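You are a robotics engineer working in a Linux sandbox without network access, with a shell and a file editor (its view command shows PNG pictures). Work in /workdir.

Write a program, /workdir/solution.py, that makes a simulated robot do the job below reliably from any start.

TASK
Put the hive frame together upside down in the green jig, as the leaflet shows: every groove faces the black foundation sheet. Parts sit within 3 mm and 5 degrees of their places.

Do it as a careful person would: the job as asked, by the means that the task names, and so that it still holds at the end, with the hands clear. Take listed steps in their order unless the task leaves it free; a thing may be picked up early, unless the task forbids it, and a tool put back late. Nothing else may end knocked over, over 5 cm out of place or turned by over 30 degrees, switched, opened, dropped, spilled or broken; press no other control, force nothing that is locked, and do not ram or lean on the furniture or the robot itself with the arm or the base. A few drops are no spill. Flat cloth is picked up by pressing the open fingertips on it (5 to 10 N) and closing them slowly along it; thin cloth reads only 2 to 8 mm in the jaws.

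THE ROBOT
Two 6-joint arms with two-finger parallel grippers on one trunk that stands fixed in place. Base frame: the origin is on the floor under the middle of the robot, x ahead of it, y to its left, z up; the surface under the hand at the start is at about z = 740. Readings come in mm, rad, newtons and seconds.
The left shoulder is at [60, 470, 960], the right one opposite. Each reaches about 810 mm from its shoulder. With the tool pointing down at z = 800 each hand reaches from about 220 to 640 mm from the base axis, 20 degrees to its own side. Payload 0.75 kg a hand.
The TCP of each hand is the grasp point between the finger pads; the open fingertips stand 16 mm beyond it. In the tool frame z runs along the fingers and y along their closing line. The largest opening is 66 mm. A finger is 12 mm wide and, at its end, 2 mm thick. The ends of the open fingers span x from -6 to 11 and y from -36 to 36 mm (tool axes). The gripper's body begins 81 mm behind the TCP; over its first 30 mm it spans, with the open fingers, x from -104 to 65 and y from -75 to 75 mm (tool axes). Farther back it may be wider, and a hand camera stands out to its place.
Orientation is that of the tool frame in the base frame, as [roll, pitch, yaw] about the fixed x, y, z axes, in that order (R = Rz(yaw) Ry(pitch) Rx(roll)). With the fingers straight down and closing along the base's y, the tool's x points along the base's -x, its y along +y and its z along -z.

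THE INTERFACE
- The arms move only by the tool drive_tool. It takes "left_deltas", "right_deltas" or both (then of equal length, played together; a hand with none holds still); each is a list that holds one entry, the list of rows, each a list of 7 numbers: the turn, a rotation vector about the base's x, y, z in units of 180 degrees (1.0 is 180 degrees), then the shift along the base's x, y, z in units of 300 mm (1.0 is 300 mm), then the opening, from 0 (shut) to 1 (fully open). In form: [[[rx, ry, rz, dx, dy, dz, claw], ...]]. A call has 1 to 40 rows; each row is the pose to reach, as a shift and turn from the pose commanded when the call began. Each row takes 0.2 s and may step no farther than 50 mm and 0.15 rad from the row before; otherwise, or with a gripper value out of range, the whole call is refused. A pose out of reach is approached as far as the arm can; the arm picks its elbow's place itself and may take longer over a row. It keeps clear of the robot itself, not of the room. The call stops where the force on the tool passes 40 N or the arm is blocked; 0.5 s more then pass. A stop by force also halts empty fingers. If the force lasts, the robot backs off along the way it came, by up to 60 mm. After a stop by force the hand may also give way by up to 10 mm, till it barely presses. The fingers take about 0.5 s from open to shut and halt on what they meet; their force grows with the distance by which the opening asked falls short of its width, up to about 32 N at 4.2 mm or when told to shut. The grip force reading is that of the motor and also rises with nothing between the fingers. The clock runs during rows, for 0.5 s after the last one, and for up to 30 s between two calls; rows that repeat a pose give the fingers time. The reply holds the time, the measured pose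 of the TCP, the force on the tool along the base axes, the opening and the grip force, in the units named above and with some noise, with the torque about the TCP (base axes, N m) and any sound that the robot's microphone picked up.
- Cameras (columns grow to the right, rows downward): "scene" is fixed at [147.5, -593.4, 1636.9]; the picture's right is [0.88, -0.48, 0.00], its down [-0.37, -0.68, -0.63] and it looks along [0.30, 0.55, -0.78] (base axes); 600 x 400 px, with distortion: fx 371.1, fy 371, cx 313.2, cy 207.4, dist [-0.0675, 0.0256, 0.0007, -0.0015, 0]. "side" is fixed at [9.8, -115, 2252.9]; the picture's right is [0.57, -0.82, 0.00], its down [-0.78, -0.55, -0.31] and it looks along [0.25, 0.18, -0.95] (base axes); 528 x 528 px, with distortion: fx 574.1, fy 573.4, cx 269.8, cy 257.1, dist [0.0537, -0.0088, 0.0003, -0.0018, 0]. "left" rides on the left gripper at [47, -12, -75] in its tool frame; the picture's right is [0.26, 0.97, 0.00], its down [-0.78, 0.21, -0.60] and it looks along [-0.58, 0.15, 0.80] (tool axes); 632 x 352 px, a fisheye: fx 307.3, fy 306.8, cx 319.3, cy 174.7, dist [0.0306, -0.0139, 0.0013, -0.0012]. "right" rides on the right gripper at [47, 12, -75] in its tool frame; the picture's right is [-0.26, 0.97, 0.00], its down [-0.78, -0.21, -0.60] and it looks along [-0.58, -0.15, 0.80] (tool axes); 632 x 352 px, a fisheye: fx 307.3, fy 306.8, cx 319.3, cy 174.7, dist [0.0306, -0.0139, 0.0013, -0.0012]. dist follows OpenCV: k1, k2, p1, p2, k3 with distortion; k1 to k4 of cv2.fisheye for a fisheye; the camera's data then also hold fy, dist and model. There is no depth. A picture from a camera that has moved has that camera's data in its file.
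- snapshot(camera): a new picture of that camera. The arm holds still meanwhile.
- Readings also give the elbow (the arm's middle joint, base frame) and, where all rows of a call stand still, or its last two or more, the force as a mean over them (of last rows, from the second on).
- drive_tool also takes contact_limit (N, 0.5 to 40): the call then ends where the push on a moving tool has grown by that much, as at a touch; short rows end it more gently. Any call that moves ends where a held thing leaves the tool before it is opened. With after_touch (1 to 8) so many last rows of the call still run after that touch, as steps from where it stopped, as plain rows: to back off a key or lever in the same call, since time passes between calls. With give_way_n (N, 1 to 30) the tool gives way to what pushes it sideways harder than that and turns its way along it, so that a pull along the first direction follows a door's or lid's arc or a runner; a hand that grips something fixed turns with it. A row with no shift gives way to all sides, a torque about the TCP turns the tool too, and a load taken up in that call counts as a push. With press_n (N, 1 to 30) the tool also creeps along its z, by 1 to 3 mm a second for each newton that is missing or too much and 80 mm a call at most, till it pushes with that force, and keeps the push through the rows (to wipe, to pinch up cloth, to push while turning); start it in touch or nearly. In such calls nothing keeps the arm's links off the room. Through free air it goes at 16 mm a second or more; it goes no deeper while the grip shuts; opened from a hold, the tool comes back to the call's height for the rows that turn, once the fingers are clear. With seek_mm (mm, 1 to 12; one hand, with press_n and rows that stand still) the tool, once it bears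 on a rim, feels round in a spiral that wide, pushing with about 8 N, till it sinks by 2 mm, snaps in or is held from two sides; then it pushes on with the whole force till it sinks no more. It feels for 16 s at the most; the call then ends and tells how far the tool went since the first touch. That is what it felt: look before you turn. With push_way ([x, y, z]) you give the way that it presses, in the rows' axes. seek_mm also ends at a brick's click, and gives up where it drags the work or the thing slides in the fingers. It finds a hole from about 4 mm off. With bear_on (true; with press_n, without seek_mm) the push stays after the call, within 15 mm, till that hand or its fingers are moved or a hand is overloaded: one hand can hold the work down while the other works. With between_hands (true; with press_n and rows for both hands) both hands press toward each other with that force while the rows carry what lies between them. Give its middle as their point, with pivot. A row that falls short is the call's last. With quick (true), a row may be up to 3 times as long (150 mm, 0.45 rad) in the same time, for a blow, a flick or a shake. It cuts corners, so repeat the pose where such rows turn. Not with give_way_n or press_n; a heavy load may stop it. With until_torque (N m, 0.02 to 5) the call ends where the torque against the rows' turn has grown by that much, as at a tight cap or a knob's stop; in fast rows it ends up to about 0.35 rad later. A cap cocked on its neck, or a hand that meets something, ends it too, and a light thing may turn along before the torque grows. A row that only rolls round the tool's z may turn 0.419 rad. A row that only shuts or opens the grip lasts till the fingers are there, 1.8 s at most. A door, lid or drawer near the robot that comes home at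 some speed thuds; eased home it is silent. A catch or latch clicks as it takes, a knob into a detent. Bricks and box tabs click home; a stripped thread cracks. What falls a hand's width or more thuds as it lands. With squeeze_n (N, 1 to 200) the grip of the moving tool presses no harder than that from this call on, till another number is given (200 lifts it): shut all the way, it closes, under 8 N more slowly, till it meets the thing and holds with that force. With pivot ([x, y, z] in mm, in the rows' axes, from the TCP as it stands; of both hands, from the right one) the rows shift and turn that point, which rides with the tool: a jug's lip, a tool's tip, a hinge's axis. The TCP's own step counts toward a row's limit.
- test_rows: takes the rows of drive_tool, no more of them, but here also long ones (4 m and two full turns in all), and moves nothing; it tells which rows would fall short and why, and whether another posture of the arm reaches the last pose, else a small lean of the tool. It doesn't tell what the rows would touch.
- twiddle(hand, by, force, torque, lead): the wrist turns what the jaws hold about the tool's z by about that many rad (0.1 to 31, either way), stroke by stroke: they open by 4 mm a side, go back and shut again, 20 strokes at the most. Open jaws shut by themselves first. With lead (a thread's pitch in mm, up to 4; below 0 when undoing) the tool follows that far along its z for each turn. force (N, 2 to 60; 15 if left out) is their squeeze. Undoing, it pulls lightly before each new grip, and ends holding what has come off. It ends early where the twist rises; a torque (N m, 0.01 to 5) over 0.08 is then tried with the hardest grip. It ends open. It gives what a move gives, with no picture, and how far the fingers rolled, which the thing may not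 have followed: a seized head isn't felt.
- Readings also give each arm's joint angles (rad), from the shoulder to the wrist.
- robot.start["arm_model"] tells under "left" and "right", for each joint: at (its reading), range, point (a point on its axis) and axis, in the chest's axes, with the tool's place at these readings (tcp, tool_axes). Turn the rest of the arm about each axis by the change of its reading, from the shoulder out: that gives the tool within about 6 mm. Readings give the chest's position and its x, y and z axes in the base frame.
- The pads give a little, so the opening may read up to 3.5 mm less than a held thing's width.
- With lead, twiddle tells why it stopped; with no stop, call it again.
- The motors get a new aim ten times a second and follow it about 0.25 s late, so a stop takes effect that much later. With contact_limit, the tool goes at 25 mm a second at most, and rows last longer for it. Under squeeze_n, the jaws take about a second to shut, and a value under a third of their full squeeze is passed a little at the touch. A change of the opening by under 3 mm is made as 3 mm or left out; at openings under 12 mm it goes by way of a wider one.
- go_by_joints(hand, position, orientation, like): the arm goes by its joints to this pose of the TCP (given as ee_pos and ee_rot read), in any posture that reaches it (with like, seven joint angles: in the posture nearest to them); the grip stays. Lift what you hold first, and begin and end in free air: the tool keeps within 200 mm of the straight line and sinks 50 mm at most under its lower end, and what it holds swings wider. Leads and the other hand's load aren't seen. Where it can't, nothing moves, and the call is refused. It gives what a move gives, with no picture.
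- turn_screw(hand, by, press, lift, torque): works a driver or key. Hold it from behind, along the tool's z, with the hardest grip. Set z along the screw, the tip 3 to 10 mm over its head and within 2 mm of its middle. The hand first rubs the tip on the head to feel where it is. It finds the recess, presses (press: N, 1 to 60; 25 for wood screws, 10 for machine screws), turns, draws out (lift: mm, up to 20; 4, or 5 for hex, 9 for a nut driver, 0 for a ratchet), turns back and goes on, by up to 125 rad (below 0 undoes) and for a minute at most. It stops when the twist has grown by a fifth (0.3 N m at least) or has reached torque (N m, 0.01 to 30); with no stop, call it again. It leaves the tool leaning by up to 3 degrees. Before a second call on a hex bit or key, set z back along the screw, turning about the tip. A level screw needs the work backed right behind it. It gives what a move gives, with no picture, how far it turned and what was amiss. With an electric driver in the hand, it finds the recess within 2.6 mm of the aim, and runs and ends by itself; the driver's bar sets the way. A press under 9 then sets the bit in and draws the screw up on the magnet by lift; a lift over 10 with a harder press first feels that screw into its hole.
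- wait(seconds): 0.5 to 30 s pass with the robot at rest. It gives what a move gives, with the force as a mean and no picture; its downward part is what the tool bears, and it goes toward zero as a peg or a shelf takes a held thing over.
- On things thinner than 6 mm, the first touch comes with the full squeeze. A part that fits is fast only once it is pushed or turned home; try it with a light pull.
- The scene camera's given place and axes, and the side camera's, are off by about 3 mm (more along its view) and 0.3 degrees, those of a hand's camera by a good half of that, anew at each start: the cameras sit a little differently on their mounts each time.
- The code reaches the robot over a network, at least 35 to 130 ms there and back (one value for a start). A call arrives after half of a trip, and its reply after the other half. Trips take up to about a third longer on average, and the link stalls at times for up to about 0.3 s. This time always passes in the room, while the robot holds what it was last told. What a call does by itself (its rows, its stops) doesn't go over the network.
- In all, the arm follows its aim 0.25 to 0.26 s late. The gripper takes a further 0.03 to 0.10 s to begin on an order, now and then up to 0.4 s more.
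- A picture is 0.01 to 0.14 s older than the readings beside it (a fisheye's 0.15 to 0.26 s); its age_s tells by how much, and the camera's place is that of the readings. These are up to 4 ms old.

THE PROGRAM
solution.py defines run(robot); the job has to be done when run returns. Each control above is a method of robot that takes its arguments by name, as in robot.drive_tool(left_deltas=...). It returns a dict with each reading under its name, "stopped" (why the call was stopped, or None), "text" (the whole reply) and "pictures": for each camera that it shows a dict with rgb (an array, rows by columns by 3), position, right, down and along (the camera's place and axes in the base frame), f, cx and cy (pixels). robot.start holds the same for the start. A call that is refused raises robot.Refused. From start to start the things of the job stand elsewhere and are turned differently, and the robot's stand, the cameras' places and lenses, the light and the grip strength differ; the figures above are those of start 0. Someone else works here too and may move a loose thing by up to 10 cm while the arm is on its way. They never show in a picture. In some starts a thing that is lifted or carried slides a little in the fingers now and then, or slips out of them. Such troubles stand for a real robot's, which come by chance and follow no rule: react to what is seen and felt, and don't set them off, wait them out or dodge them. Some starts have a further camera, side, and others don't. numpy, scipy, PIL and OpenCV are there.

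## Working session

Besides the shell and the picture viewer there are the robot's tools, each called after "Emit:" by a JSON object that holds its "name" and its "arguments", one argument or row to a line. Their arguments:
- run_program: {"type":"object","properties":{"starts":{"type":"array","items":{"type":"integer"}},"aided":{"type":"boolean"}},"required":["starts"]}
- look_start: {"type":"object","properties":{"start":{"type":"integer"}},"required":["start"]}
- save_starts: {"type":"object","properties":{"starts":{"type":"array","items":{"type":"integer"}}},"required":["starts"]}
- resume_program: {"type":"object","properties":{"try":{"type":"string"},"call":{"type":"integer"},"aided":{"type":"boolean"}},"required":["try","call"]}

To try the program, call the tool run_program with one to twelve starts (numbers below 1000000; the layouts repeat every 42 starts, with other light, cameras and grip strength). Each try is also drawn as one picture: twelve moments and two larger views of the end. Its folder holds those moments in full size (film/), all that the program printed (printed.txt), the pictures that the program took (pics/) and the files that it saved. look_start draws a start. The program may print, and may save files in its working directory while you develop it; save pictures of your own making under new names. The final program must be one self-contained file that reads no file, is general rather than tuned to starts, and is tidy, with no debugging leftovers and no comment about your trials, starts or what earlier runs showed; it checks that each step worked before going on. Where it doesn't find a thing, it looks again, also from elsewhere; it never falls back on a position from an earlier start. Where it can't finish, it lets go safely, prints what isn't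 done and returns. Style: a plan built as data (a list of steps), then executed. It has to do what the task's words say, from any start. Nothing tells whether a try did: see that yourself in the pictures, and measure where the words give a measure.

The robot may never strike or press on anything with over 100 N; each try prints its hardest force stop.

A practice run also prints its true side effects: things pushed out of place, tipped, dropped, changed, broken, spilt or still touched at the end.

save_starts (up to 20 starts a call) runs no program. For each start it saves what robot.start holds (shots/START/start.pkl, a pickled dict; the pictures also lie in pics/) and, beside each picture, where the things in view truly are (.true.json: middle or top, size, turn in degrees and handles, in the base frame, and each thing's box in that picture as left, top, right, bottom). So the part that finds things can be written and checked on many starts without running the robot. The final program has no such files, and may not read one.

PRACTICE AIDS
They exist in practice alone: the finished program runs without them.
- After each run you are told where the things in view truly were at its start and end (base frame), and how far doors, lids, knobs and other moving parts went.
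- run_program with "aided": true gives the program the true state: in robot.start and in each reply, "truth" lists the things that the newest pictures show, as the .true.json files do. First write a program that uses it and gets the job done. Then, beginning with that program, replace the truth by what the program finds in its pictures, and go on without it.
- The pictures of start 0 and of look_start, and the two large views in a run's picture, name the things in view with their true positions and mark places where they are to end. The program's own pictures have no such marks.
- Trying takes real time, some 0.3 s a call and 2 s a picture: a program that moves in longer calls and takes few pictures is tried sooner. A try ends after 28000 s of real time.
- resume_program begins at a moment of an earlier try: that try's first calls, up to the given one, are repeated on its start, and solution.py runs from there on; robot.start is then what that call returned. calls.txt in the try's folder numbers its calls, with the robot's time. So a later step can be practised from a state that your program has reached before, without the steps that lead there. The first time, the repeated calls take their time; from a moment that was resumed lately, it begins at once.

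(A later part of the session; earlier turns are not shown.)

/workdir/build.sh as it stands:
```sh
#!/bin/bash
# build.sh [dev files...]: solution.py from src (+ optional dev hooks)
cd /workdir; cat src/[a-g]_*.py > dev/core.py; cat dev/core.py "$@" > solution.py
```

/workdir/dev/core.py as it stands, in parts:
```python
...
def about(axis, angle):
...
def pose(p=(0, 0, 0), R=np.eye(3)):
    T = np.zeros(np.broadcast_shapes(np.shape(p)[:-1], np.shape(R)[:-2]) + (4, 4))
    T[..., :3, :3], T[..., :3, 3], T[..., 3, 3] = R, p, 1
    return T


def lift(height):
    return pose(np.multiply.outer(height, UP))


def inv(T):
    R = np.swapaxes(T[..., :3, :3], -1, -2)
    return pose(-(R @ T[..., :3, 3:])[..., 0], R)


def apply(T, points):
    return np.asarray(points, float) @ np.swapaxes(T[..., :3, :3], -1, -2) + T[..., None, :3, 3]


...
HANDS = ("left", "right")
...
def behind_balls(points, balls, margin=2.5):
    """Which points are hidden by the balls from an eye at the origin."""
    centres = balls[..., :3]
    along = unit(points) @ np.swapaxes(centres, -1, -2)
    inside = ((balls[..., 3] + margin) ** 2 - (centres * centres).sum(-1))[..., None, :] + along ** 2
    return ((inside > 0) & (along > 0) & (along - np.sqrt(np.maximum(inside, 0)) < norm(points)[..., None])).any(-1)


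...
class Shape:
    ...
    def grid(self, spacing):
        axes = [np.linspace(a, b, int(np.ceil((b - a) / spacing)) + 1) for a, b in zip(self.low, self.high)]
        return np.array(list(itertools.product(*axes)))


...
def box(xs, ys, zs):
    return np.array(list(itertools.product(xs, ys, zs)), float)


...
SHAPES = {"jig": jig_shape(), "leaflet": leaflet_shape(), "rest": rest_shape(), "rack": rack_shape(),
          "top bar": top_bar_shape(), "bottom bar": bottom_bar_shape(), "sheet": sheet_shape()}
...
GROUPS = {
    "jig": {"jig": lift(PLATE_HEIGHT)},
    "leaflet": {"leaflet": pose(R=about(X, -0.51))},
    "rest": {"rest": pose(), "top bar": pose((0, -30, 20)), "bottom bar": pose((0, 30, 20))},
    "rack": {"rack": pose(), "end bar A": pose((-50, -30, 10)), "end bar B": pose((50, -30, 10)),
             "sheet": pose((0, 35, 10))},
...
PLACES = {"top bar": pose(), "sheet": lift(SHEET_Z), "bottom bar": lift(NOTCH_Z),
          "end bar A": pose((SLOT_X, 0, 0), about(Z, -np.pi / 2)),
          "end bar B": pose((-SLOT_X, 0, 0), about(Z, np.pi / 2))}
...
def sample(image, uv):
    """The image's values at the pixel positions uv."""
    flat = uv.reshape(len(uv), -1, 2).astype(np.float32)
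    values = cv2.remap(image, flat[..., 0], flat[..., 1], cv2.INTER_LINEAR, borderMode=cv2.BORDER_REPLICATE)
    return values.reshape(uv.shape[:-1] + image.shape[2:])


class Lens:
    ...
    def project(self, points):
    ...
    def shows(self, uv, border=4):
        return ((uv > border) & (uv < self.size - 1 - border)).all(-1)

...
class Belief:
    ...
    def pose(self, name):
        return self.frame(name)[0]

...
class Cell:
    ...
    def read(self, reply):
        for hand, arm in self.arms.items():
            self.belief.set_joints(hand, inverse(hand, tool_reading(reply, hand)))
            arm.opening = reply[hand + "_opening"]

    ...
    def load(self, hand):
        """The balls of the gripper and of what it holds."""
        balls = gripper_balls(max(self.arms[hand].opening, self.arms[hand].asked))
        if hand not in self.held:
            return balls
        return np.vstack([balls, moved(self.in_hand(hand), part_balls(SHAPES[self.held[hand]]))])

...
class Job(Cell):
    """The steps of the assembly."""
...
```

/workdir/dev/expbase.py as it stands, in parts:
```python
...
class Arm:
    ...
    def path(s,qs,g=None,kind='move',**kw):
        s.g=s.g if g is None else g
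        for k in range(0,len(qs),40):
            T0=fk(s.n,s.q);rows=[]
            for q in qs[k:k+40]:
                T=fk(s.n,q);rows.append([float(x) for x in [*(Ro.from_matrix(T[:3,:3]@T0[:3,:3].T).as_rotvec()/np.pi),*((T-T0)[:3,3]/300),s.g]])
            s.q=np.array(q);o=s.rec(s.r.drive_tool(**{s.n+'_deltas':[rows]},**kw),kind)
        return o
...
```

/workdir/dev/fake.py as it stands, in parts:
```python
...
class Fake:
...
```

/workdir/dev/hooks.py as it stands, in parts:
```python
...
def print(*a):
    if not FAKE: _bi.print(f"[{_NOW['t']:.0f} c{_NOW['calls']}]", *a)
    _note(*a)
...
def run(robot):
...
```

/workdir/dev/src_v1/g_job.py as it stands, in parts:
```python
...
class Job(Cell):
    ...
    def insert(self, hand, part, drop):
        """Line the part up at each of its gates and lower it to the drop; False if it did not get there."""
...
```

```bash
cd /workdir; ./build.sh dev/hooks.py; cat > dev/fakemove.py <<'E'
"""fakemove.py start group nth_close_in dx dy yaw_deg"""
import sys; sys.path.insert(0,'/workdir/dev')
from fake import *
n,group,nth=int(sys.argv[1]),sys.argv[2],int(sys.argv[3]);dx,dy,yaw=map(float,sys.argv[4:7])
exec(open('/workdir/dev/hooks.py').read(),C.__dict__)
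r=Fake(n);C.FAKE=r;C.SAVE=False
real=C.Job.pick;count=[0]
def pick(self,part):
    count[0]+=1
    if count[0]==nth:
        names=[m for m in GROUPS.get(group,[group]) if m not in self.taken]
        c=r.P[names[0]][:3,3]*[1,1,0]
        M=pose(c+[dx,dy,0],about(Z,np.radians(yaw)))@pose(-c)
        for m in names:
            r.P[m]=M@r.P[m]
            if group not in GROUPS: r.P[m]=lift(740-apply(r.P[m],SHAPES[m].grid(1e3))[:,2].min())@r.P[m]
        print('   MOVED',names)
    return real(self,part)
C.Job.pick=pick
C.run(r)
for m in PLACES: print('TRUE',m,apply(inv(r.P['jig'])@r.P[m],[SHAPES[m].middle])[0].round(1))
E
nproc; cd dev; export OMP_NUM_THREADS=1
timeout 560 python fakemove.py 3 rest 1 -60 -50 15 > /tmp/m1.txt 2>&1 &
timeout 560 python fakemove.py 8 rack 2 -50 70 -15 > /tmp/m2.txt 2>&1 &
timeout 560 python fakemove.py 3 rack 4 40 60 20 > /tmp/m3.txt 2>&1 &
timeout 560 python fakemove.py 8 rest 5 20 -25 5 > /tmp/m4.txt 2>&1 &
wait; for k in 1 2 3 4; do echo == $k; grep -E "MOVED|Trying|!!|TRUE|together|Not done|Error|rediscover [a-z]|find_group ->" /tmp/m$k.txt | cut -c1-150; done
```

```text
2
== 1
[  10.2 c8]   find_group -> True (0.3s cpu)
[  29.2 c21]   find_group -> True (1.2s cpu)
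[  29.2 c21]   find_group -> True (0.7s cpu)
[  29.2 c21]   find_group -> True (1.3s cpu)
   MOVED ['rest', 'top bar', 'bottom bar']
Trying to lay in the top bar: the top bar is not where it was.
[  41.2 c27]   rediscover top bar
[  59.6 c37]       find_group -> True (2.4s cpu)
   !! top bar in jig -0.9
   !! end bar A in jig -0.8
   !! end bar A in top bar -0.9
   !! end bar B in rack -1.6
   !! sheet in rack -0.8
The frame is together.
TRUE top bar [0.1 0.1 9.4]
TRUE sheet [ 0.1  0.3 83. ]
TRUE bottom bar [ -0.1  -0.2 154.3]
TRUE end bar A [97.5 -0.3 79.5]
TRUE end bar B [-97.5  -0.1  79.5]
== 2
[  10.8 c8]   find_group -> True (0.3s cpu)
[  30.4 c22]   find_group -> True (1.1s cpu)
[  30.4 c22]   find_group -> True (0.7s cpu)
[  30.4 c22]   find_group -> True (1.2s cpu)
   !! top bar in jig -0.8
   !! top bar in jig -1.4
   MOVED ['rack', 'end bar A', 'end bar B', 'sheet']
   !! left arm in end bar A -5.0
   !! left arm in end bar A -13.2
   !! left arm in end bar A -20.9
   !! left arm in end bar A -23.0
   !! left arm in sheet -13.0
Trying to stand the left end bar on it: the end bar A is not where it was.
[ 159.0 c83]   rediscover end bar A
[ 186.4 c94]       find_group -> True (3.9s cpu)
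   !! sheet in end bar B -0.9
   !! sheet in end bar A -0.9
   !! sheet in top bar -1.1
The frame is together.
TRUE top bar [-0.   0.   9.3]
TRUE sheet [ 0.5 -0.5 83. ]
TRUE bottom bar [  0.2  -0.5 154.2]
TRUE end bar A [97.5 -0.6 79.5]
TRUE end bar B [-97.4  -0.4  79.5]
== 3
[  10.2 c8]   find_group -> True (0.3s cpu)
[  29.2 c21]   find_group -> True (1.0s cpu)
[  29.2 c21]   find_group -> True (0.7s cpu)
[  29.2 c21]   find_group -> True (1.3s cpu)
   !! end bar B in rack -1.5
   MOVED ['rack', 'sheet']
Trying to slide in the sheet: the sheet is not where it was.
   !! left arm in sheet -1.3
[ 403.4 c217]   rediscover sheet
[ 423.6 c227]       find_group -> True (2.5s cpu)
   !! bottom bar in end bar A -0.8
   !! bottom bar in end bar B -0.9
The frame is together.
TRUE top bar [ 0.3 -0.   9.3]
TRUE sheet [ 0.1 -1.  83. ]
TRUE bottom bar [  0.1  -0.3 154.2]
TRUE end bar A [97.8 -0.7 79.5]
TRUE end bar B [-97.3  -0.3  79.5]
== 4
[  10.8 c8]   find_group -> True (0.3s cpu)
[  30.4 c22]   find_group -> True (1.2s cpu)
[  30.4 c22]   find_group -> True (0.7s cpu)
[  30.4 c22]   find_group -> True (1.3s cpu)
   !! top bar in jig -0.8
   !! top bar in jig -1.4
   !! end bar B in rack -0.8
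   MOVED ['rest', 'bottom bar']
Trying to set the bottom bar on top: the bottom bar is not where it was.
The frame is together.
TRUE top bar [-0.   0.   9.3]
TRUE sheet [ 0.1 -1.2 83. ]
TRUE bottom bar [ -0.   -1.4 154.2]
TRUE end bar A [97.9 -1.  79.5]
TRUE end bar B [-97.6  -0.4  79.5]
```

```bash
cd /workdir; ls view | head -80 | tr '\n' ' '; ls runs/024_start58 runs/024_start58/film; cat dev/lf.py | head -30
```

```text
a.png b.png c.png f.png f0.txt f5.txt f7.txt ff.png play.png runs/024_start58:
calls.txt
film
film.png
log.pkl
mov.pkl
pics
printed.txt
solution.py
trace.txt

runs/024_start58/film:
00_0s.png
01_42s.png
02_64s.png
03_112s.png
04_166s.png
05_208s.png
06_298s.png
07_373s.png
08_517s.png
09_720s.png
10_805s.png
11_900s.png
import sys;sys.path.insert(0,'/workdir/dev')
from ov import *
for run in sys.argv[1:]:
    L=load(run);n=next(i for i,e in enumerate(L) if 'leaflet' in e['known'])
    views=[(Picture(e['data'],e['eye'],e['balls'],e['grey']),e['eye']) for e in L[4:n+2] ]
    known=[(SHAPES['jig'],L[n]['eye']@L[n]['before']['jig'][0])]
    for g in ('leaflet','rest','rack'):
        mem=[(SHAPES[k],T) for k,T in GROUPS[g].items()]
        r=search_table(views,mem,known,YAWS.get(g,ANY_YAW),2);known+=[(s,r[0][1]@T) for s,T in mem]
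        e=L[min(n+4,len(L)-1)];T=e['eye']@e['before'][g][0]
        print(run,g,[(round(float(s),2),T[:2,3].tolist(),round(float(np.degrees(np.arctan2(T[1,0],T[0,0]))),1)) for s,T in r],'  later',T[:2,3].round(),round(np.degrees(np.arctan2(T[1,0],T[0,0])),1))
```

```bash
cd /workdir; cat > dev/leaf.py <<'E'
import sys,pickle,glob;sys.path.insert(0,'/workdir/dev')
from core import *
best=[]
for d in sorted(glob.glob('/workdir/runs/024_*'))[:8]:
    for e in pickle.load(open(d+'/log.pkl','rb')):
        if e['cam'] in HANDS and 'leaflet' in e['before']:
            T=e['before']['leaflet'][0];L=Lens(e['data']);c=apply(T,[(-210,0,0),(210,0,0),(210,0,304),(-210,0,304)]);uv=L.project(c)
            g=apply(T,box(np.linspace(-200,200,6),(0,),np.linspace(20,290,5)))
            ok=L.shows(L.project(g))&~behind_balls(g,e['balls'])
            best.append((ok.mean()**4*cv2.contourArea(uv.astype(np.float32)),e))
best.sort(key=first,reverse=True);out=[]
for s,e in best[:2]:
    T=e['before']['leaflet'][0];L=Lens(e['data'])
    x,z=np.meshgrid(np.linspace(-215,215,860),np.linspace(310,-5,630));P=np.stack([x,0*x,z],-1)
    out.append(sample(e['data']['rgb'],L.project(apply(T,P.reshape(-1,3))).reshape(630,860,2)))
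cv2.imwrite('/workdir/view/a.png',np.hstack(out)[...,::-1])
E
python dev/leaf.py
```

```text
(no output)
```

View /workdir/view/a.png

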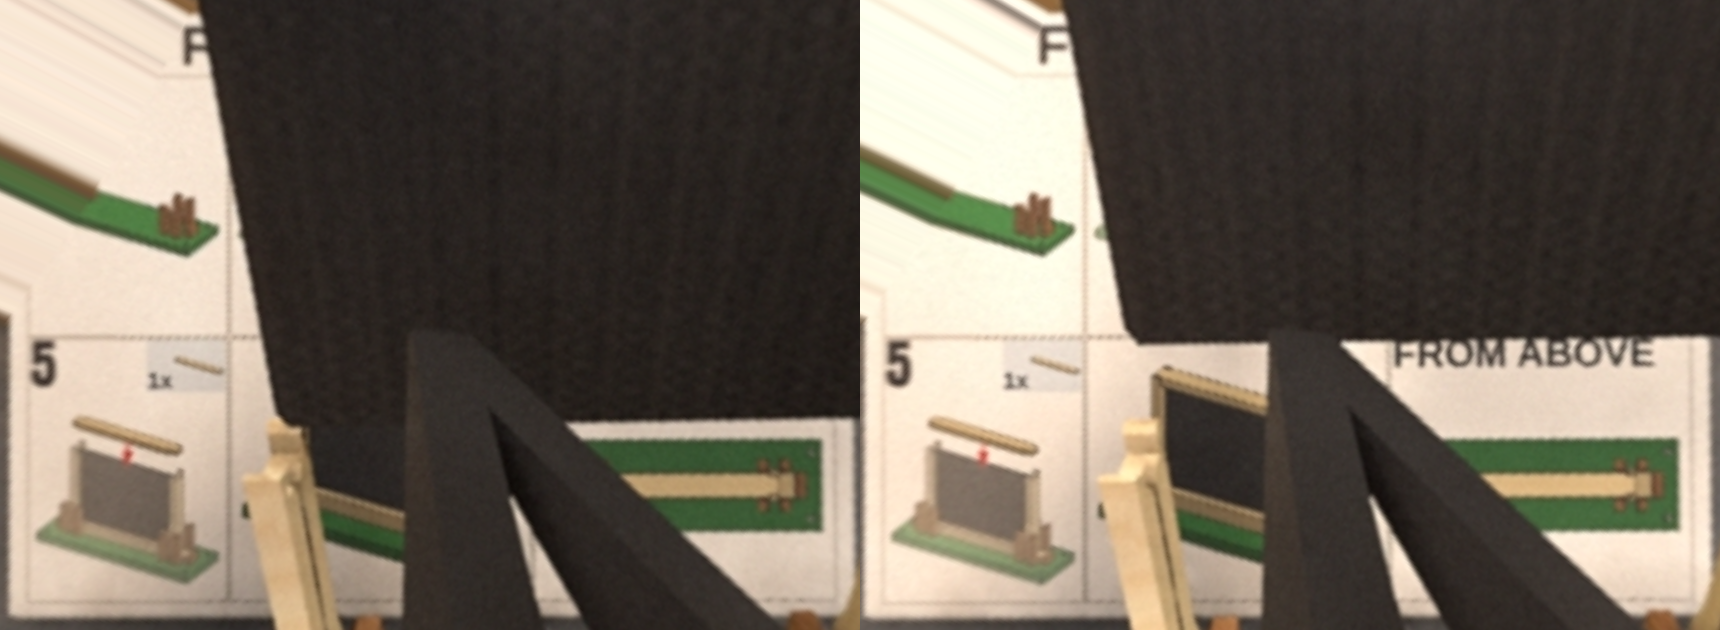

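View /workdir/runs/024_start58/film.png

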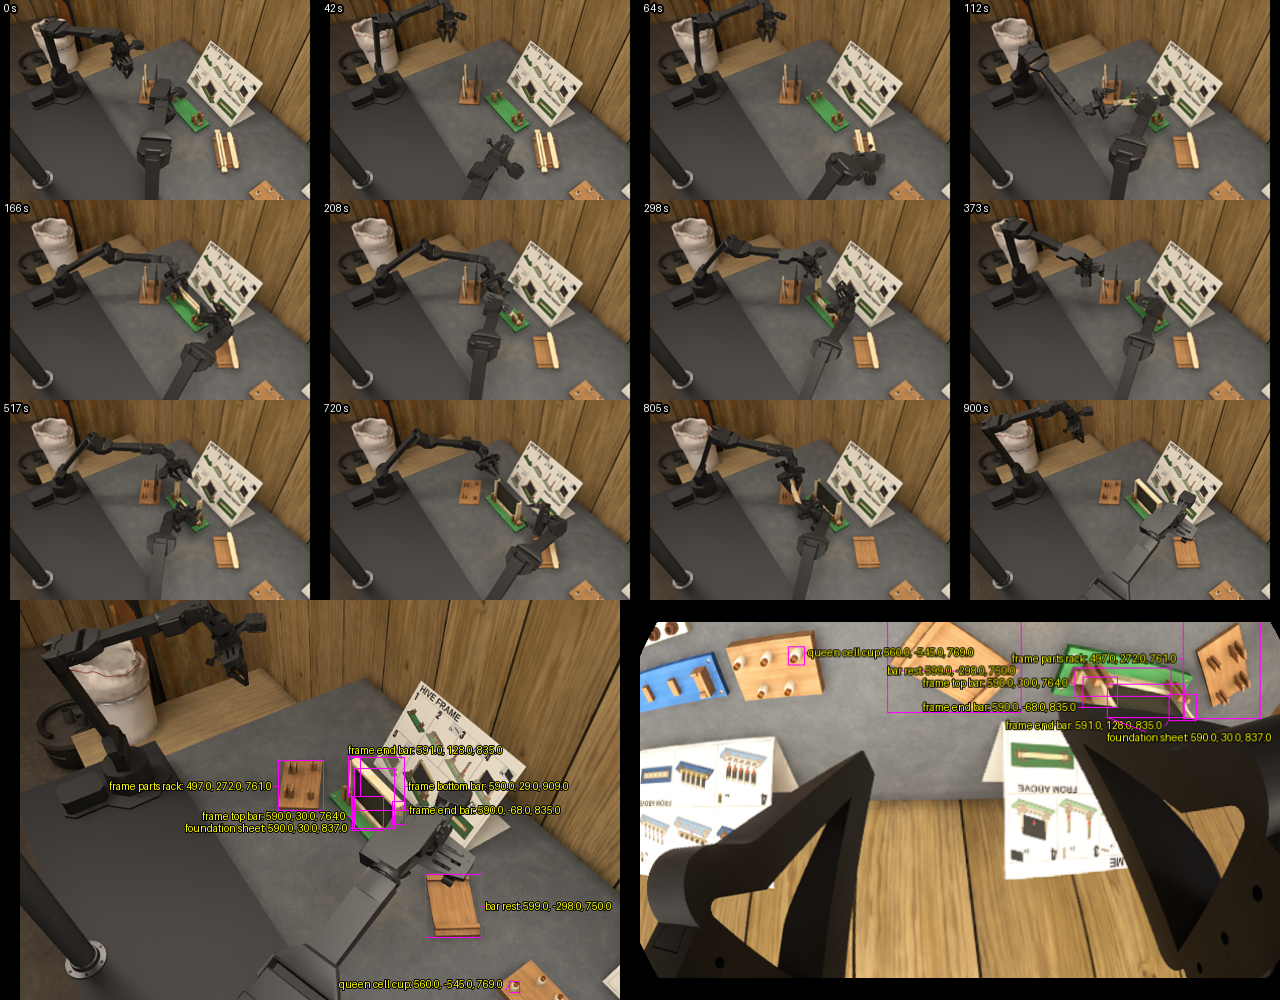

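```bash
cd /workdir; ls; cat build.sh; wc -l src/*; grep -n "LinAlgError" src/*
```

```text
build.sh
dev
pics
runs
shots
solution.py
src
start0
view
#!/bin/bash
# build.sh [dev files...]: solution.py from src (+ optional dev hooks)
cd /workdir; cat src/[a-g]_*.py > dev/core.py; cat dev/core.py "$@" > solution.py
   241 src/a_geometry.py
   272 src/b_shapes.py
   430 src/c_vision.py
   111 src/d_belief.py
   230 src/e_plan.py
   390 src/f_robot.py
   497 src/g_job.py
  2171 total
src/g_job.py:465:            except (Setback, np.linalg.LinAlgError) as setback:
```

```bash
cd /workdir; cat src/g_job.py
```

```text
# ---------------------------------------------------------------------------------------------------------------------
# The job

ATTEMPTS, TRIES_PER_GRIP = 8, 3
HOLDERS = {name: group for group, names in GROUPS.items() for name in names}
AREAS = {"middle": box((500, 620), (-160, -50, 60, 170), (TABLE_Z,)),
         "right": box((380, 520, 660), (-480, -380, -280, -170), (TABLE_Z,)),
         "left": box((380, 520, 660), (160, 270, 380, 490), (TABLE_Z + 50,))}
ANY_YAW = np.radians(np.arange(0, 360, 5))
YAWS = {"jig": ANY_YAW[:36], "leaflet": np.radians(np.arange(-130, -50, 2.5))}


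class Job(Cell):
    """The steps of the assembly."""

    tries = 0

    # Finding things

    def sweep(self, hand, area, count, distance=(330, 460), facing=None):
        """Pictures of an area from several sides, each with its camera's pose."""
        views, doubts = [], np.tile(400 * np.eye(3), (len(area), 1, 1))
        for _ in range(count):
            for q, after in self.viewpoints(hand, Sight(area, doubts, distance, facing))[:5]:
                if self.try_to_go(hand, q):
                    doubts, picture = after, self.snap(hand)
                    self.look(hand, [], picture)
                    views.append((picture, self.belief.pose((hand, "camera"))))
                    break
        return views

    def fixed_views(self):
        return [(self.snap(camera), self.belief.pose((camera, "camera"))) for camera in self.fixed_cameras]

    def fitting(self, poses, views):
        """How well, up to 1, things near the given poses fit the views."""
        scene = {name: (SHAPES[name], T) for name, T in poses.items()}
        return np.mean([merit(views, *scene[name], spread(0.04, 5),
                              self.things(*poses) + [scene[other] for other in poses if other != name], self.rng)[0]
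                        for name in poses])

    def find_group(self, group, views):
        """Look for a holder with its parts. One that is known is only taken as moved if the new place fits better."""
        members = {name: T for name, T in GROUPS[group].items() if name not in self.taken}
        score, T = Evidence(views, self.things(*members)).find_standing(
            [(SHAPES[name], local) for name, local in members.items()], YAWS.get(group, ANY_YAW))
        poses = {name: T @ local for name, local in members.items()}
        if score < 0.27 or (group in self.known and self.fitting(poses, views) < 0.1 + self.fitting(
                {name: self.belief.pose(name) for name in members}, views)):
            return False
        for name, T in poses.items():
            tilt = 0.015 if name in (*END_BARS, "sheet", "leaflet") else 0.002
            self.add(name, T, (tilt, tilt, 0.06), (15, 15, 0.3) if group in YAWS else (6, 6, 0.4))
        return True

    def find_jig(self):
        """Find the jig, and from it the first estimate of each arm's errors."""
        self.forget("jig")
        views = {}
        for hand in HANDS:
            self.get_in_step(hand)
            views.update(zip([hand], self.sweep(hand, AREAS["middle"], 1)))
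        views = {**dict(zip(self.fixed_cameras, self.fixed_views())), **views}
        if not self.find_group("jig", views.values()):
            raise Setback("the jig was not found")
        seen = {camera: self.look(camera, [], picture)["jig"] for camera, (picture, _) in views.items()}
        if not all(seen.get(hand) for hand in HANDS):
            raise Setback("the jig was not seen by both hands")

    def survey(self):
        """Find the rest and the rack with their parts, and the leaflet."""
        views = []
        for hand in HANDS:
            views += self.sweep(hand, AREAS["middle"], 1) + self.sweep(hand, AREAS[hand], 2)
        fixed = self.fixed_views()
        missing = [group for group in GROUPS if group not in self.known and not self.find_group(group, views + fixed)]
        if missing:
            raise Setback("not found: " + ", ".join(missing))
        for camera, (picture, _) in zip(self.fixed_cameras, fixed):
            self.look(camera, ["leaflet"], picture)
        self.surveyed = True

    def company(self, part):
        """The things to fit along with a part: those in the jig, and those that it came with."""
        neighbours = [] if part in self.taken else [name for name in GROUPS[HOLDERS[part]] if name not in self.taken]
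        return ["jig", *self.placed, part, *neighbours]

    def key_points(self, part):
        shape = SHAPES[part]
        reach = 0.42 * shape.size
        return np.unique(shape.middle + box(*((-r, r) if r > 50 else (0,) for r in reach)), axis=0)

    def inspect(self, hand, part):
        """Look at a part until its place and the side of its groove are clear. False if it is not there."""
        groove, points, votes = KINDS[part].groove, self.key_points(part), []

        def doubts(belief):
            return belief.doubt(hand, part, points)

        for count in range(4):
            T = self.belief.pose(part)
            unsure = groove is not None and self.grooves[part] < 1.5
            if sum(votes) < 0 or (votes[-1:] == [1] and not unsure and doubt_size(doubts(self.belief)) < 3):
                break
            sight = Sight(apply(T, points), doubts(self.belief) + np.eye(3), (150, 300),
                          T[:3, :3] @ groove.facing if unsure else None)
            if self.aim(hand, sight, [part], doubts, 1e3 if count else np.inf):
                votes += {True: [1], False: [-1], None: []}[self.look(hand, self.company(part))[part]]
        return sum(votes) > 0

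    def nearer_hand(self, part):
        return min(HANDS, key=lambda hand: norm(self.belief.pose(part)[:3, 3] - shoulder(hand)))

    def locate(self, part):
        if part not in self.known or not self.inspect(self.nearer_hand(part), part):
            self.rediscover(part)

    def search_around(self, part):
        """Pictures of the place where a part was last known to be, taken from clear of wherever it may stand now."""
        hand, centre = self.nearer_hand(part), apply(self.belief.pose(part), [SHAPES[part].middle])[0, :2]
        self.forget(part)
        self.surveyed = False
        for name in HANDS:
            if gaps(self.balls(name), [UNSEEN]).min() < PATH_GAP:
                self.back_off(name)
        self.park(OTHER[hand])
        views = self.sweep(hand, box(*(centre[:, None] + [-140, 0, 140]), (TABLE_Z + 20,)), 3) + self.fixed_views()
        self.surveyed = True
        return centre, views

    def rediscover(self, part):
        """Search for a part that is not where it was: on its holder, in its seat or wherever it fell."""
        shape, holder, last = SHAPES[part], HOLDERS[part], self.belief.pose(part)
        centre, views = self.search_around(part)
        self.find_group(holder, views)
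        self.forget(part)
        home = self.belief.pose(holder) @ GROUPS[holder][part]
        fallen = Evidence(views, self.things(), centre, (300, 300)).find_fallen(shape, self.rng)
        options = [best_way_round(views, shape, T, self.things(), self.rng) for T in (home, self.seat(part), *fallen)]
        for score, T in sorted(options, key=first, reverse=True)[:3]:
            if score > 0.4 and self.confirm(part, T, views):
                at_home = norm(self.offset_from(part, home)[0]) < 30
                self.taken = self.taken - {part} if at_home else self.taken | {part}
                return
            self.forget(part)
            self.belief.reset(part, last, 0)
        raise Setback(f"the {part} was not found")

    def confirm(self, part, T, views):
        """Whether closer pictures show the part at about the pose T; they also settle which way round it is."""
        shape = SHAPES[part]
        self.add(part, T, 0.07, 7)
        hand, broad_side = self.nearer_hand(part), T[:3, shape.thin_axis]
        closer = self.sweep(hand, apply(T, self.key_points(part)), 2, (170, 300), broad_side)
        score, T = best_way_round(closer or views, shape, T, self.things(part), self.rng)
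        self.add(part, T, 0.05, 5)
        self.grooves[part] = 0
        return score > 0.5 and self.inspect(hand, part)

    # Where the parts belong

    def seat(self, part, height=0.0):
        """The pose for a part at a height over its seat, in line with what it has to enter."""
        T = lift(height) @ PLACES[part]
        if part in END_BARS:
            necks = apply(self.belief.relative("jig", "top bar")[0], [(-SLOT_X, 0, 0), (SLOT_X, 0, 0)])
            T[Y, 3] = necks[norm(necks - T[:3, 3]).argmin(), Y]
        elif part != "top bar":
            entry = [(0, 0, min(T[Z, 3], NOTCH_Z))]
            a, b = (apply(self.belief.relative("jig", name)[0], entry)[0] for name in END_BARS)
            T = pose((a + b) / 2 * [1, 1, 0], about(Z, np.arctan2(*(a - b)[[Y, X]]))) @ T
        return self.belief.pose("jig") @ T

    def mates(self, part):
        """What the part has to enter."""
        return ["jig"] if part == "top bar" else ["top bar"] if part in END_BARS else list(END_BARS)

    def offset_from(self, part, T):
        """How far the part's middle is off the pose T, along the room's axes, and by what angle it is turned."""
        middle, actual = [SHAPES[part].middle], self.belief.pose(part)
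        turn = min(norm(untwist(inv(T @ symmetry) @ actual)[:3]) for symmetry in KINDS[part].symmetries)
        return (apply(actual, middle) - apply(T, middle))[0], turn

    def is_seated(self, part):
        """Whether the part is in its place. It can't have sunk into its seat, so seeming a little low doesn't count."""
        shift, turn = self.offset_from(part, self.belief.pose("jig") @ PLACES[part])
        return norm(shift - np.clip(shift[Z], -2.5, 0) * UP) < 2.5 and turn < 0.07

    # Choosing grasps

    def rise(self, part, least=40):
        """How far a part has to be lifted to come clear."""
        balls, solids = moved(self.belief.pose(part), part_balls(SHAPES[part])), self.solids(part)
        return next((h for h in range(least, 170, 10) if gaps(moved(lift(h), balls), solids).min() > 14), 170)

    def setting(self, part):
        """What a search for a hand-over has to know besides the grasps."""
        return SHAPES[part], {hand: self.belief.true_joints(hand) for hand in HANDS}, self.solids(part), self.rng

    def picking(self, hand, part, grasps):
        return picking_ways(hand, part, self.belief.pose(part), grasps, self.rise(part), self.solids(part))

    def placing(self, hand, part, grasps, either_way_round=True):
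        symmetries = KINDS[part].symmetries if either_way_round else [np.eye(4)]
        return placing_ways(hand, part, self.seat(part), grasps, symmetries, self.solids(part))

    def choose_grasp(self, part):
        """The hand and grasp with which the part gets home most easily, be it by way of the other hand."""
        grasps, setting = KINDS[part].grasps, self.setting(part)
        picking = {hand: self.picking(hand, part, grasps)[0] for hand in HANDS}
        placing = {hand: self.placing(hand, part, grasps).cost for hand in HANDS}
        options = []
        for hand in HANDS:
            for onward in (placing[hand], 20):
                total = grasps.cost + picking[hand] + onward
                options.append((total.min(), hand, pick_out(grasps, total.argmin())))
        for hand in HANDS:
            givers, takers = varied_best(grasps, picking[hand]), varied_best(grasps, placing[OTHER[hand]])
            least = givers.cost.min(initial=np.inf) + takers.cost.min(initial=np.inf) + HAND_OVER_COST
            if least < min(option[0] for option in options):
                cost, giver, _, _ = find_hand_over(hand, givers, takers, *setting)
                options.append((cost, hand, giver))
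        cost, hand, grasp = min(options, key=lambda option: option[0])
        if not np.isfinite(cost):
            raise Setback(f"the {part} can't be gripped where it is")
        return hand, grasp

    def own_grasp(self, hand):
        return Grasps(inv(self.in_hand(hand))[None], np.array([self.arms[hand].opening + 0.6]), np.zeros(1))

    def choose_hand_over(self, hand, part, direct_cost):
        """The other hand's grasp and the pose at which to pass the part, if that is better than the direct way."""
        if direct_cost < HAND_OVER_COST + 0.5:
            return None
        grasps, own, setting = KINDS[part].grasps, self.own_grasp(hand), self.setting(part)
        takers = varied_best(grasps, self.placing(OTHER[hand], part, grasps).cost, 200)
        cost, _, taker, T = find_hand_over(hand, own, takers, *setting)
        if not np.isfinite(min(cost, direct_cost)):
            finals = varied_best(grasps, self.placing(hand, part, grasps).cost, 4)
            middles = varied_best(grasps, self.rng.uniform(0, 1, len(grasps.cost)), 200)
            passable = [any(gripper_gap(Grasps(*middle), Grasps(*final)) > 16 for final in zip(*finals))
                        for middle in zip(*middles)]
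            cost, _, taker, T = find_hand_over(hand, own, pick_out(middles, np.array(passable)), *setting)
        return (taker, T) if cost < direct_cost - 0.5 else None

    # Handling a part

    def close_in(self, hand, part, grasp, skew=0):
        """Bring the fingers round a part and shut them."""
        def tool(back):
            return self.belief.pose(part) @ rolled(SHAPES[part], skew) @ grasp.tool @ lift(-back)

        self.set_opening(hand, FULL_OPENING)
        self.go(hand, self.belief.joints_for(hand, tool(STAND_OFF)))
        expected = tool(0)
        if self.look(hand, self.company(part))[part] is False or norm((tool(0) - expected)[:3, 3]) > 15:
            raise Setback(f"the {part} is not where it was")
        self.set_opening(hand, grasp.width + FINGER_ROOM)
        if not (self.creep(hand, tool(0), tool(0)[:3, Z]) and self.grip(hand, part, grasp.width, skew)):
            self.let_go(hand, grasp.width)
            raise Setback(f"the {hand} hand missed the {part}")

    def let_go(self, hand, width):
        self.set_opening(hand, width + FINGER_ROOM)
        self.slide(hand, self.belief.pose(hand) @ lift(-STAND_OFF))

    def pick(self, part):
        hand, grasp = self.choose_grasp(part)
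        rise, neighbours = self.rise(part), [name for name in self.company(part)[1:] if name in self.known]
        self.close_in(hand, part, grasp, self.picking(hand, part, pick_out(grasp, None))[1][0])
        self.taken.add(part)
        self.slide(hand, lift(rise) @ self.belief.pose(hand))
        for name in neighbours:
            self.belief.loosen(name, self.slack(name, *((0.01, 0.3) if name in self.placed else (0.03, 2))))
        self.look(hand, neighbours)

    def lift_clear(self, hand, part):
        """Let the other hand see how the part sits in the fingers, and raise it if it still hangs between things."""
        self.belief.loosen(part, self.slack(part, 0.04, 2))
        if not self.inspect(OTHER[hand], part):
            self.back_off(hand)
        elif self.rise(part, 0) > 10:
            self.get_in_step(hand)
            self.slide(hand, lift(self.rise(part, 0)) @ self.belief.pose(hand))

    def hand_over(self, hand, part, taker, T):
        other, width = OTHER[hand], self.own_grasp(hand).width[0]
        self.go(hand, self.belief.joints_for(hand, T @ inv(self.in_hand(hand))))
        self.belief.loosen(part, self.slack(part, 0.04, 2))
        if not self.inspect(other, part):
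            raise Setback(f"the {part} was not seen in the {hand} hand")
        if gripper_gap(pick_out(self.own_grasp(hand), 0), taker) < 7:
            raise Setback(f"the {part} has slid too far in the {hand} hand")
        self.close_in(other, part, taker)
        self.let_go(hand, width)

    def watch(self, hand, part, accuracy, looks):
        """Let the hand look, from where it tells most, at the part's tips and at what they have to enter."""
        tips, names, seen = KINDS[part].tips, self.company(part), False

        def doubts(belief):
            by_mate = [belief.doubt(mate, part, tips) for mate in self.mates(part)]
            return np.array([min(of_tip, key=np.trace) for of_tip in zip(*by_mate)])

        for count in range(looks):
            now = doubts(self.belief)
            if seen and doubt_size(now) < accuracy:
                break
            points = apply(self.belief.pose(part), tips)
            sight = Sight(np.vstack([points + 15 * UP, points - 25 * UP]), np.vstack([now, now]))
            worth = 0.9 * doubt_size(now) if seen else 1e3 if count else np.inf
            if self.aim(hand, sight, names, doubts, worth):
                seen = self.look(hand, names)[part] or seen
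            elif seen:
                break
        return seen

    def carrying(self, hand, part, way, height):
        """The tool's pose that holds the part at a height over its seat."""
        return self.seat(part, height) @ rolled(SHAPES[part], way.roll) @ inv(self.in_hand(hand))

    def descend(self, hand, part, way, height, push=3.0):
        """Lower the part to a height over its seat, well in line if it still has to go in or fall from there."""
        tips = apply(self.in_hand(hand), KINDS[part].tips)
        return self.creep(hand, self.carrying(hand, part, way, height), -UP, tips.mean(0), push,
                          1.5 if height else np.inf)

    def height(self, part):
        tips = KINDS[part].tips
        return (apply(self.belief.pose(part), tips) - apply(self.seat(part), tips))[:, Z].max()

    def lower(self, hand, part, way):
        """Line the part up under both hands' eyes and lower it, stirring where it catches. False if it won't go."""
        kind = KINDS[part]
        self.descend(hand, part, way, kind.gate + 9)
        self.belief.loosen(part, self.slack(part, 0.003, 0.2))
        for camera in (hand, OTHER[hand]):
            self.look(camera, self.company(part))
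        for push in (3, 5, 8):
            arrived = self.descend(hand, part, way, way.drop, push)
            self.belief.loosen(part, self.slack(part, 0.015, 1))
            self.jostle()
            self.look(hand, self.company(part))
            self.watch(OTHER[hand], part, 1.0, 2)
            if self.height(part) < max(way.drop + 4.5, kind.caught if push > 3 or arrived else 0):
                return True
            if not arrived:
                self.stir(hand)
        return False

    def jostle(self):
        """Allow for the parts in the jig having been nudged."""
        for name in self.placed:
            turn, shift = ((0.001, 0.001, 0.003), 0.3) if name == "top bar" else (0.01, 0.3)
            self.belief.loosen(name, spread(turn, shift))

    def put(self, hand, part, way):
        kind, other = KINDS[part], OTHER[hand]
        self.belief.shift(part, kind.symmetries[int(way.symmetry)])
        stops = grasp_stops(self.carrying(hand, part, way, 0), kind.gate + LEAD_IN)
        self.reserved = {hand: arm_balls(hand, inverse(hand, stops), self.load(hand)).reshape(-1, 4)}
        if ball_gaps(self.balls(other), self.reserved[hand]).min() < 30:
            self.park(other)
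        self.go(hand, self.belief.joints_for(hand, self.carrying(hand, part, way, kind.gate + LEAD_IN)))
        self.belief.loosen(part, self.slack(part, 0.04, 2))
        self.look(hand, self.company(part))
        if not self.watch(other, part, 0.45, 4):
            raise Setback(f"the {part} was not seen in the {hand} hand")
        way = pick_out(self.placing(hand, part, self.own_grasp(hand), either_way_round=False), 0)
        if not np.isfinite(way.cost):
            raise Setback(f"the {part} has slid too far in the {hand} hand")
        if not self.lower(hand, part, way):
            self.slide(hand, self.carrying(hand, part, way, kind.gate + LEAD_IN))
            raise Setback(f"the {part} did not go in")
        fall, width = max(self.height(part), 0), self.release(hand)
        self.belief.shift(part, inv(self.belief.pose(part)) @ self.seat(part))
        self.belief.loosen(part, spread(0.02 + 0.0005 * fall, (1.5, 1.5, 2 + 0.5 * fall)))
        self.let_go(hand, width)
        self.reserved = {}
        self.jostle()
        self.look(hand, self.company(part))
        if not self.watch(other, part, 0.5, 3):
            raise Setback(f"the {part} was not seen in its seat")

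    def release(self, hand):
        """Take the part as no longer riding on the hand; gives the width of the grip."""
        width = self.own_grasp(hand).width[0]
        self.belief.hang(self.held.pop(hand), None)
        return width

    def set_down(self, hand):
        """Lay what the hand holds on a free spot of the table, as flat as the grip allows."""
        if hand not in self.held:
            return
        part, own, count = self.held[hand], self.own_grasp(hand), 3000
        shape, solids = SHAPES[part], self.solids(part)
        lying = np.array([T @ turned(shape, axis) for T in lying_poses(shape) for axis in (X, Y, Z)])
        tilts = self.rng.normal(size=(count, 3)) * self.rng.choice([0, 0.1, 0.3, 0.6], (count, 1)) * [1, 1, 0]
        spots = self.rng.uniform((290, -420, 0), (520, 420, 0), (count, 3))
        T = (pose(spots, about(Z, self.rng.uniform(0, 2 * np.pi, count)) @ Rotation.from_rotvec(tilts).as_matrix())
             @ lying[self.rng.integers(len(lying), size=count)])
        T = lift(TABLE_Z + 1 - apply(T, shape.grid(1e3))[..., Z].min(1)) @ T
        cost = stroke_cost(hand, grasp_stops(T @ own.tool, STAND_OFF), np.repeat(own.width, count), solids)
        cost += 0.1 * apply(T, [shape.middle])[:, 0, Z]
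        cost += 0.1 * (40 - gaps(moved(lift(40) @ T, part_balls(shape)), solids).min(1))
        cost += 0.2 * (40 - gaps(moved(T, part_balls(shape)), solids[1:]).min(1))
        if not np.isfinite(cost.min()):
            raise Setback(f"there is no room to lay down the {part}")
        tool = T[cost.argmin()] @ own.tool[0]
        self.go(hand, self.belief.joints_for(hand, lift(STAND_OFF) @ tool))
        self.creep(hand, tool, -UP)
        self.let_go(hand, self.release(hand))
        self.forget(part)

    def bring(self, part):
        """Get the part from wherever it is into its seat."""
        if self.held and self.tries == TRIES_PER_GRIP and part != "sheet":
            self.set_down(*self.held)
        if not self.held:
            self.tries = 0
            self.locate(part)
            if self.is_seated(part):
                return
            self.pick(part)
        self.tries += 1
        self.lift_clear(*self.held, part)
        for _ in range(3):
            hand, = self.held
            way = pick_out(self.placing(hand, part, self.own_grasp(hand)), 0)
            passing = self.choose_hand_over(hand, part, way.cost)
            if passing:
                self.hand_over(hand, part, *passing)
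            elif np.isfinite(way.cost):
                self.put(hand, part, way)
                return
        if part != "sheet":
            self.set_down(*self.held)
        raise Setback(f"no hand can take the {part} to its seat")

    def fit(self, part):
        self.bring(part)
        if not self.is_seated(part):
            raise Setback(f"the {part} is not in its seat")
        self.placed.append(part)

    def check(self):
        """Make sure that no bar has left its seat while the others went in; the sheet is shut in by them."""
        for part in self.placed:
            if part != "sheet" and not self.is_seated(part):
                self.belief.loosen(part, self.slack(part, 0.04, 3))
                if not (self.watch(self.nearer_hand(part), part, 0.7, 3) and self.is_seated(part)):
                    raise Setback(f"the {part} has left its seat")

    def stand_back(self):
        for hand in HANDS:
            self.park(hand)

    def attempt(self, title, step, *arguments):
        """Try a step until it works; False if it never does."""
        for _ in range(ATTEMPTS):
            self.reserved = {}
            try:
                step(self, *arguments)
                return True
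            except (Setback, np.linalg.LinAlgError) as setback:
                print(f"Trying to {title}: {setback}.")
        return False

    def give_up(self):
        """Lay down what is held and take the hands away, as far as that works."""
        for hand in list(self.held):
            self.attempt("lay down what is held", Job.set_down, hand)
        for hand in HANDS:
            self.attempt(f"take the {hand} hand away", Job.park, hand)


PLAN = [
    ("find the jig", Job.find_jig),
    ("find the parts", Job.survey),
    ("lay in the top bar", Job.fit, "top bar"),
    ("stand the left end bar on it", Job.fit, "end bar A"),
    ("stand the right end bar on it", Job.fit, "end bar B"),
    ("slide in the sheet", Job.fit, "sheet"),
    ("set the bottom bar on top", Job.fit, "bottom bar"),
    ("check the frame", Job.check),
    ("take the hands away", Job.stand_back),
]


def run(robot):
    job = Job(robot)
    for number, step in enumerate(PLAN):
        if not job.attempt(*step):
            job.give_up()
            print(f"Not done: {'; '.join(title for title, *_ in PLAN[number:])}.")
            return
    print("The frame is together.")
```

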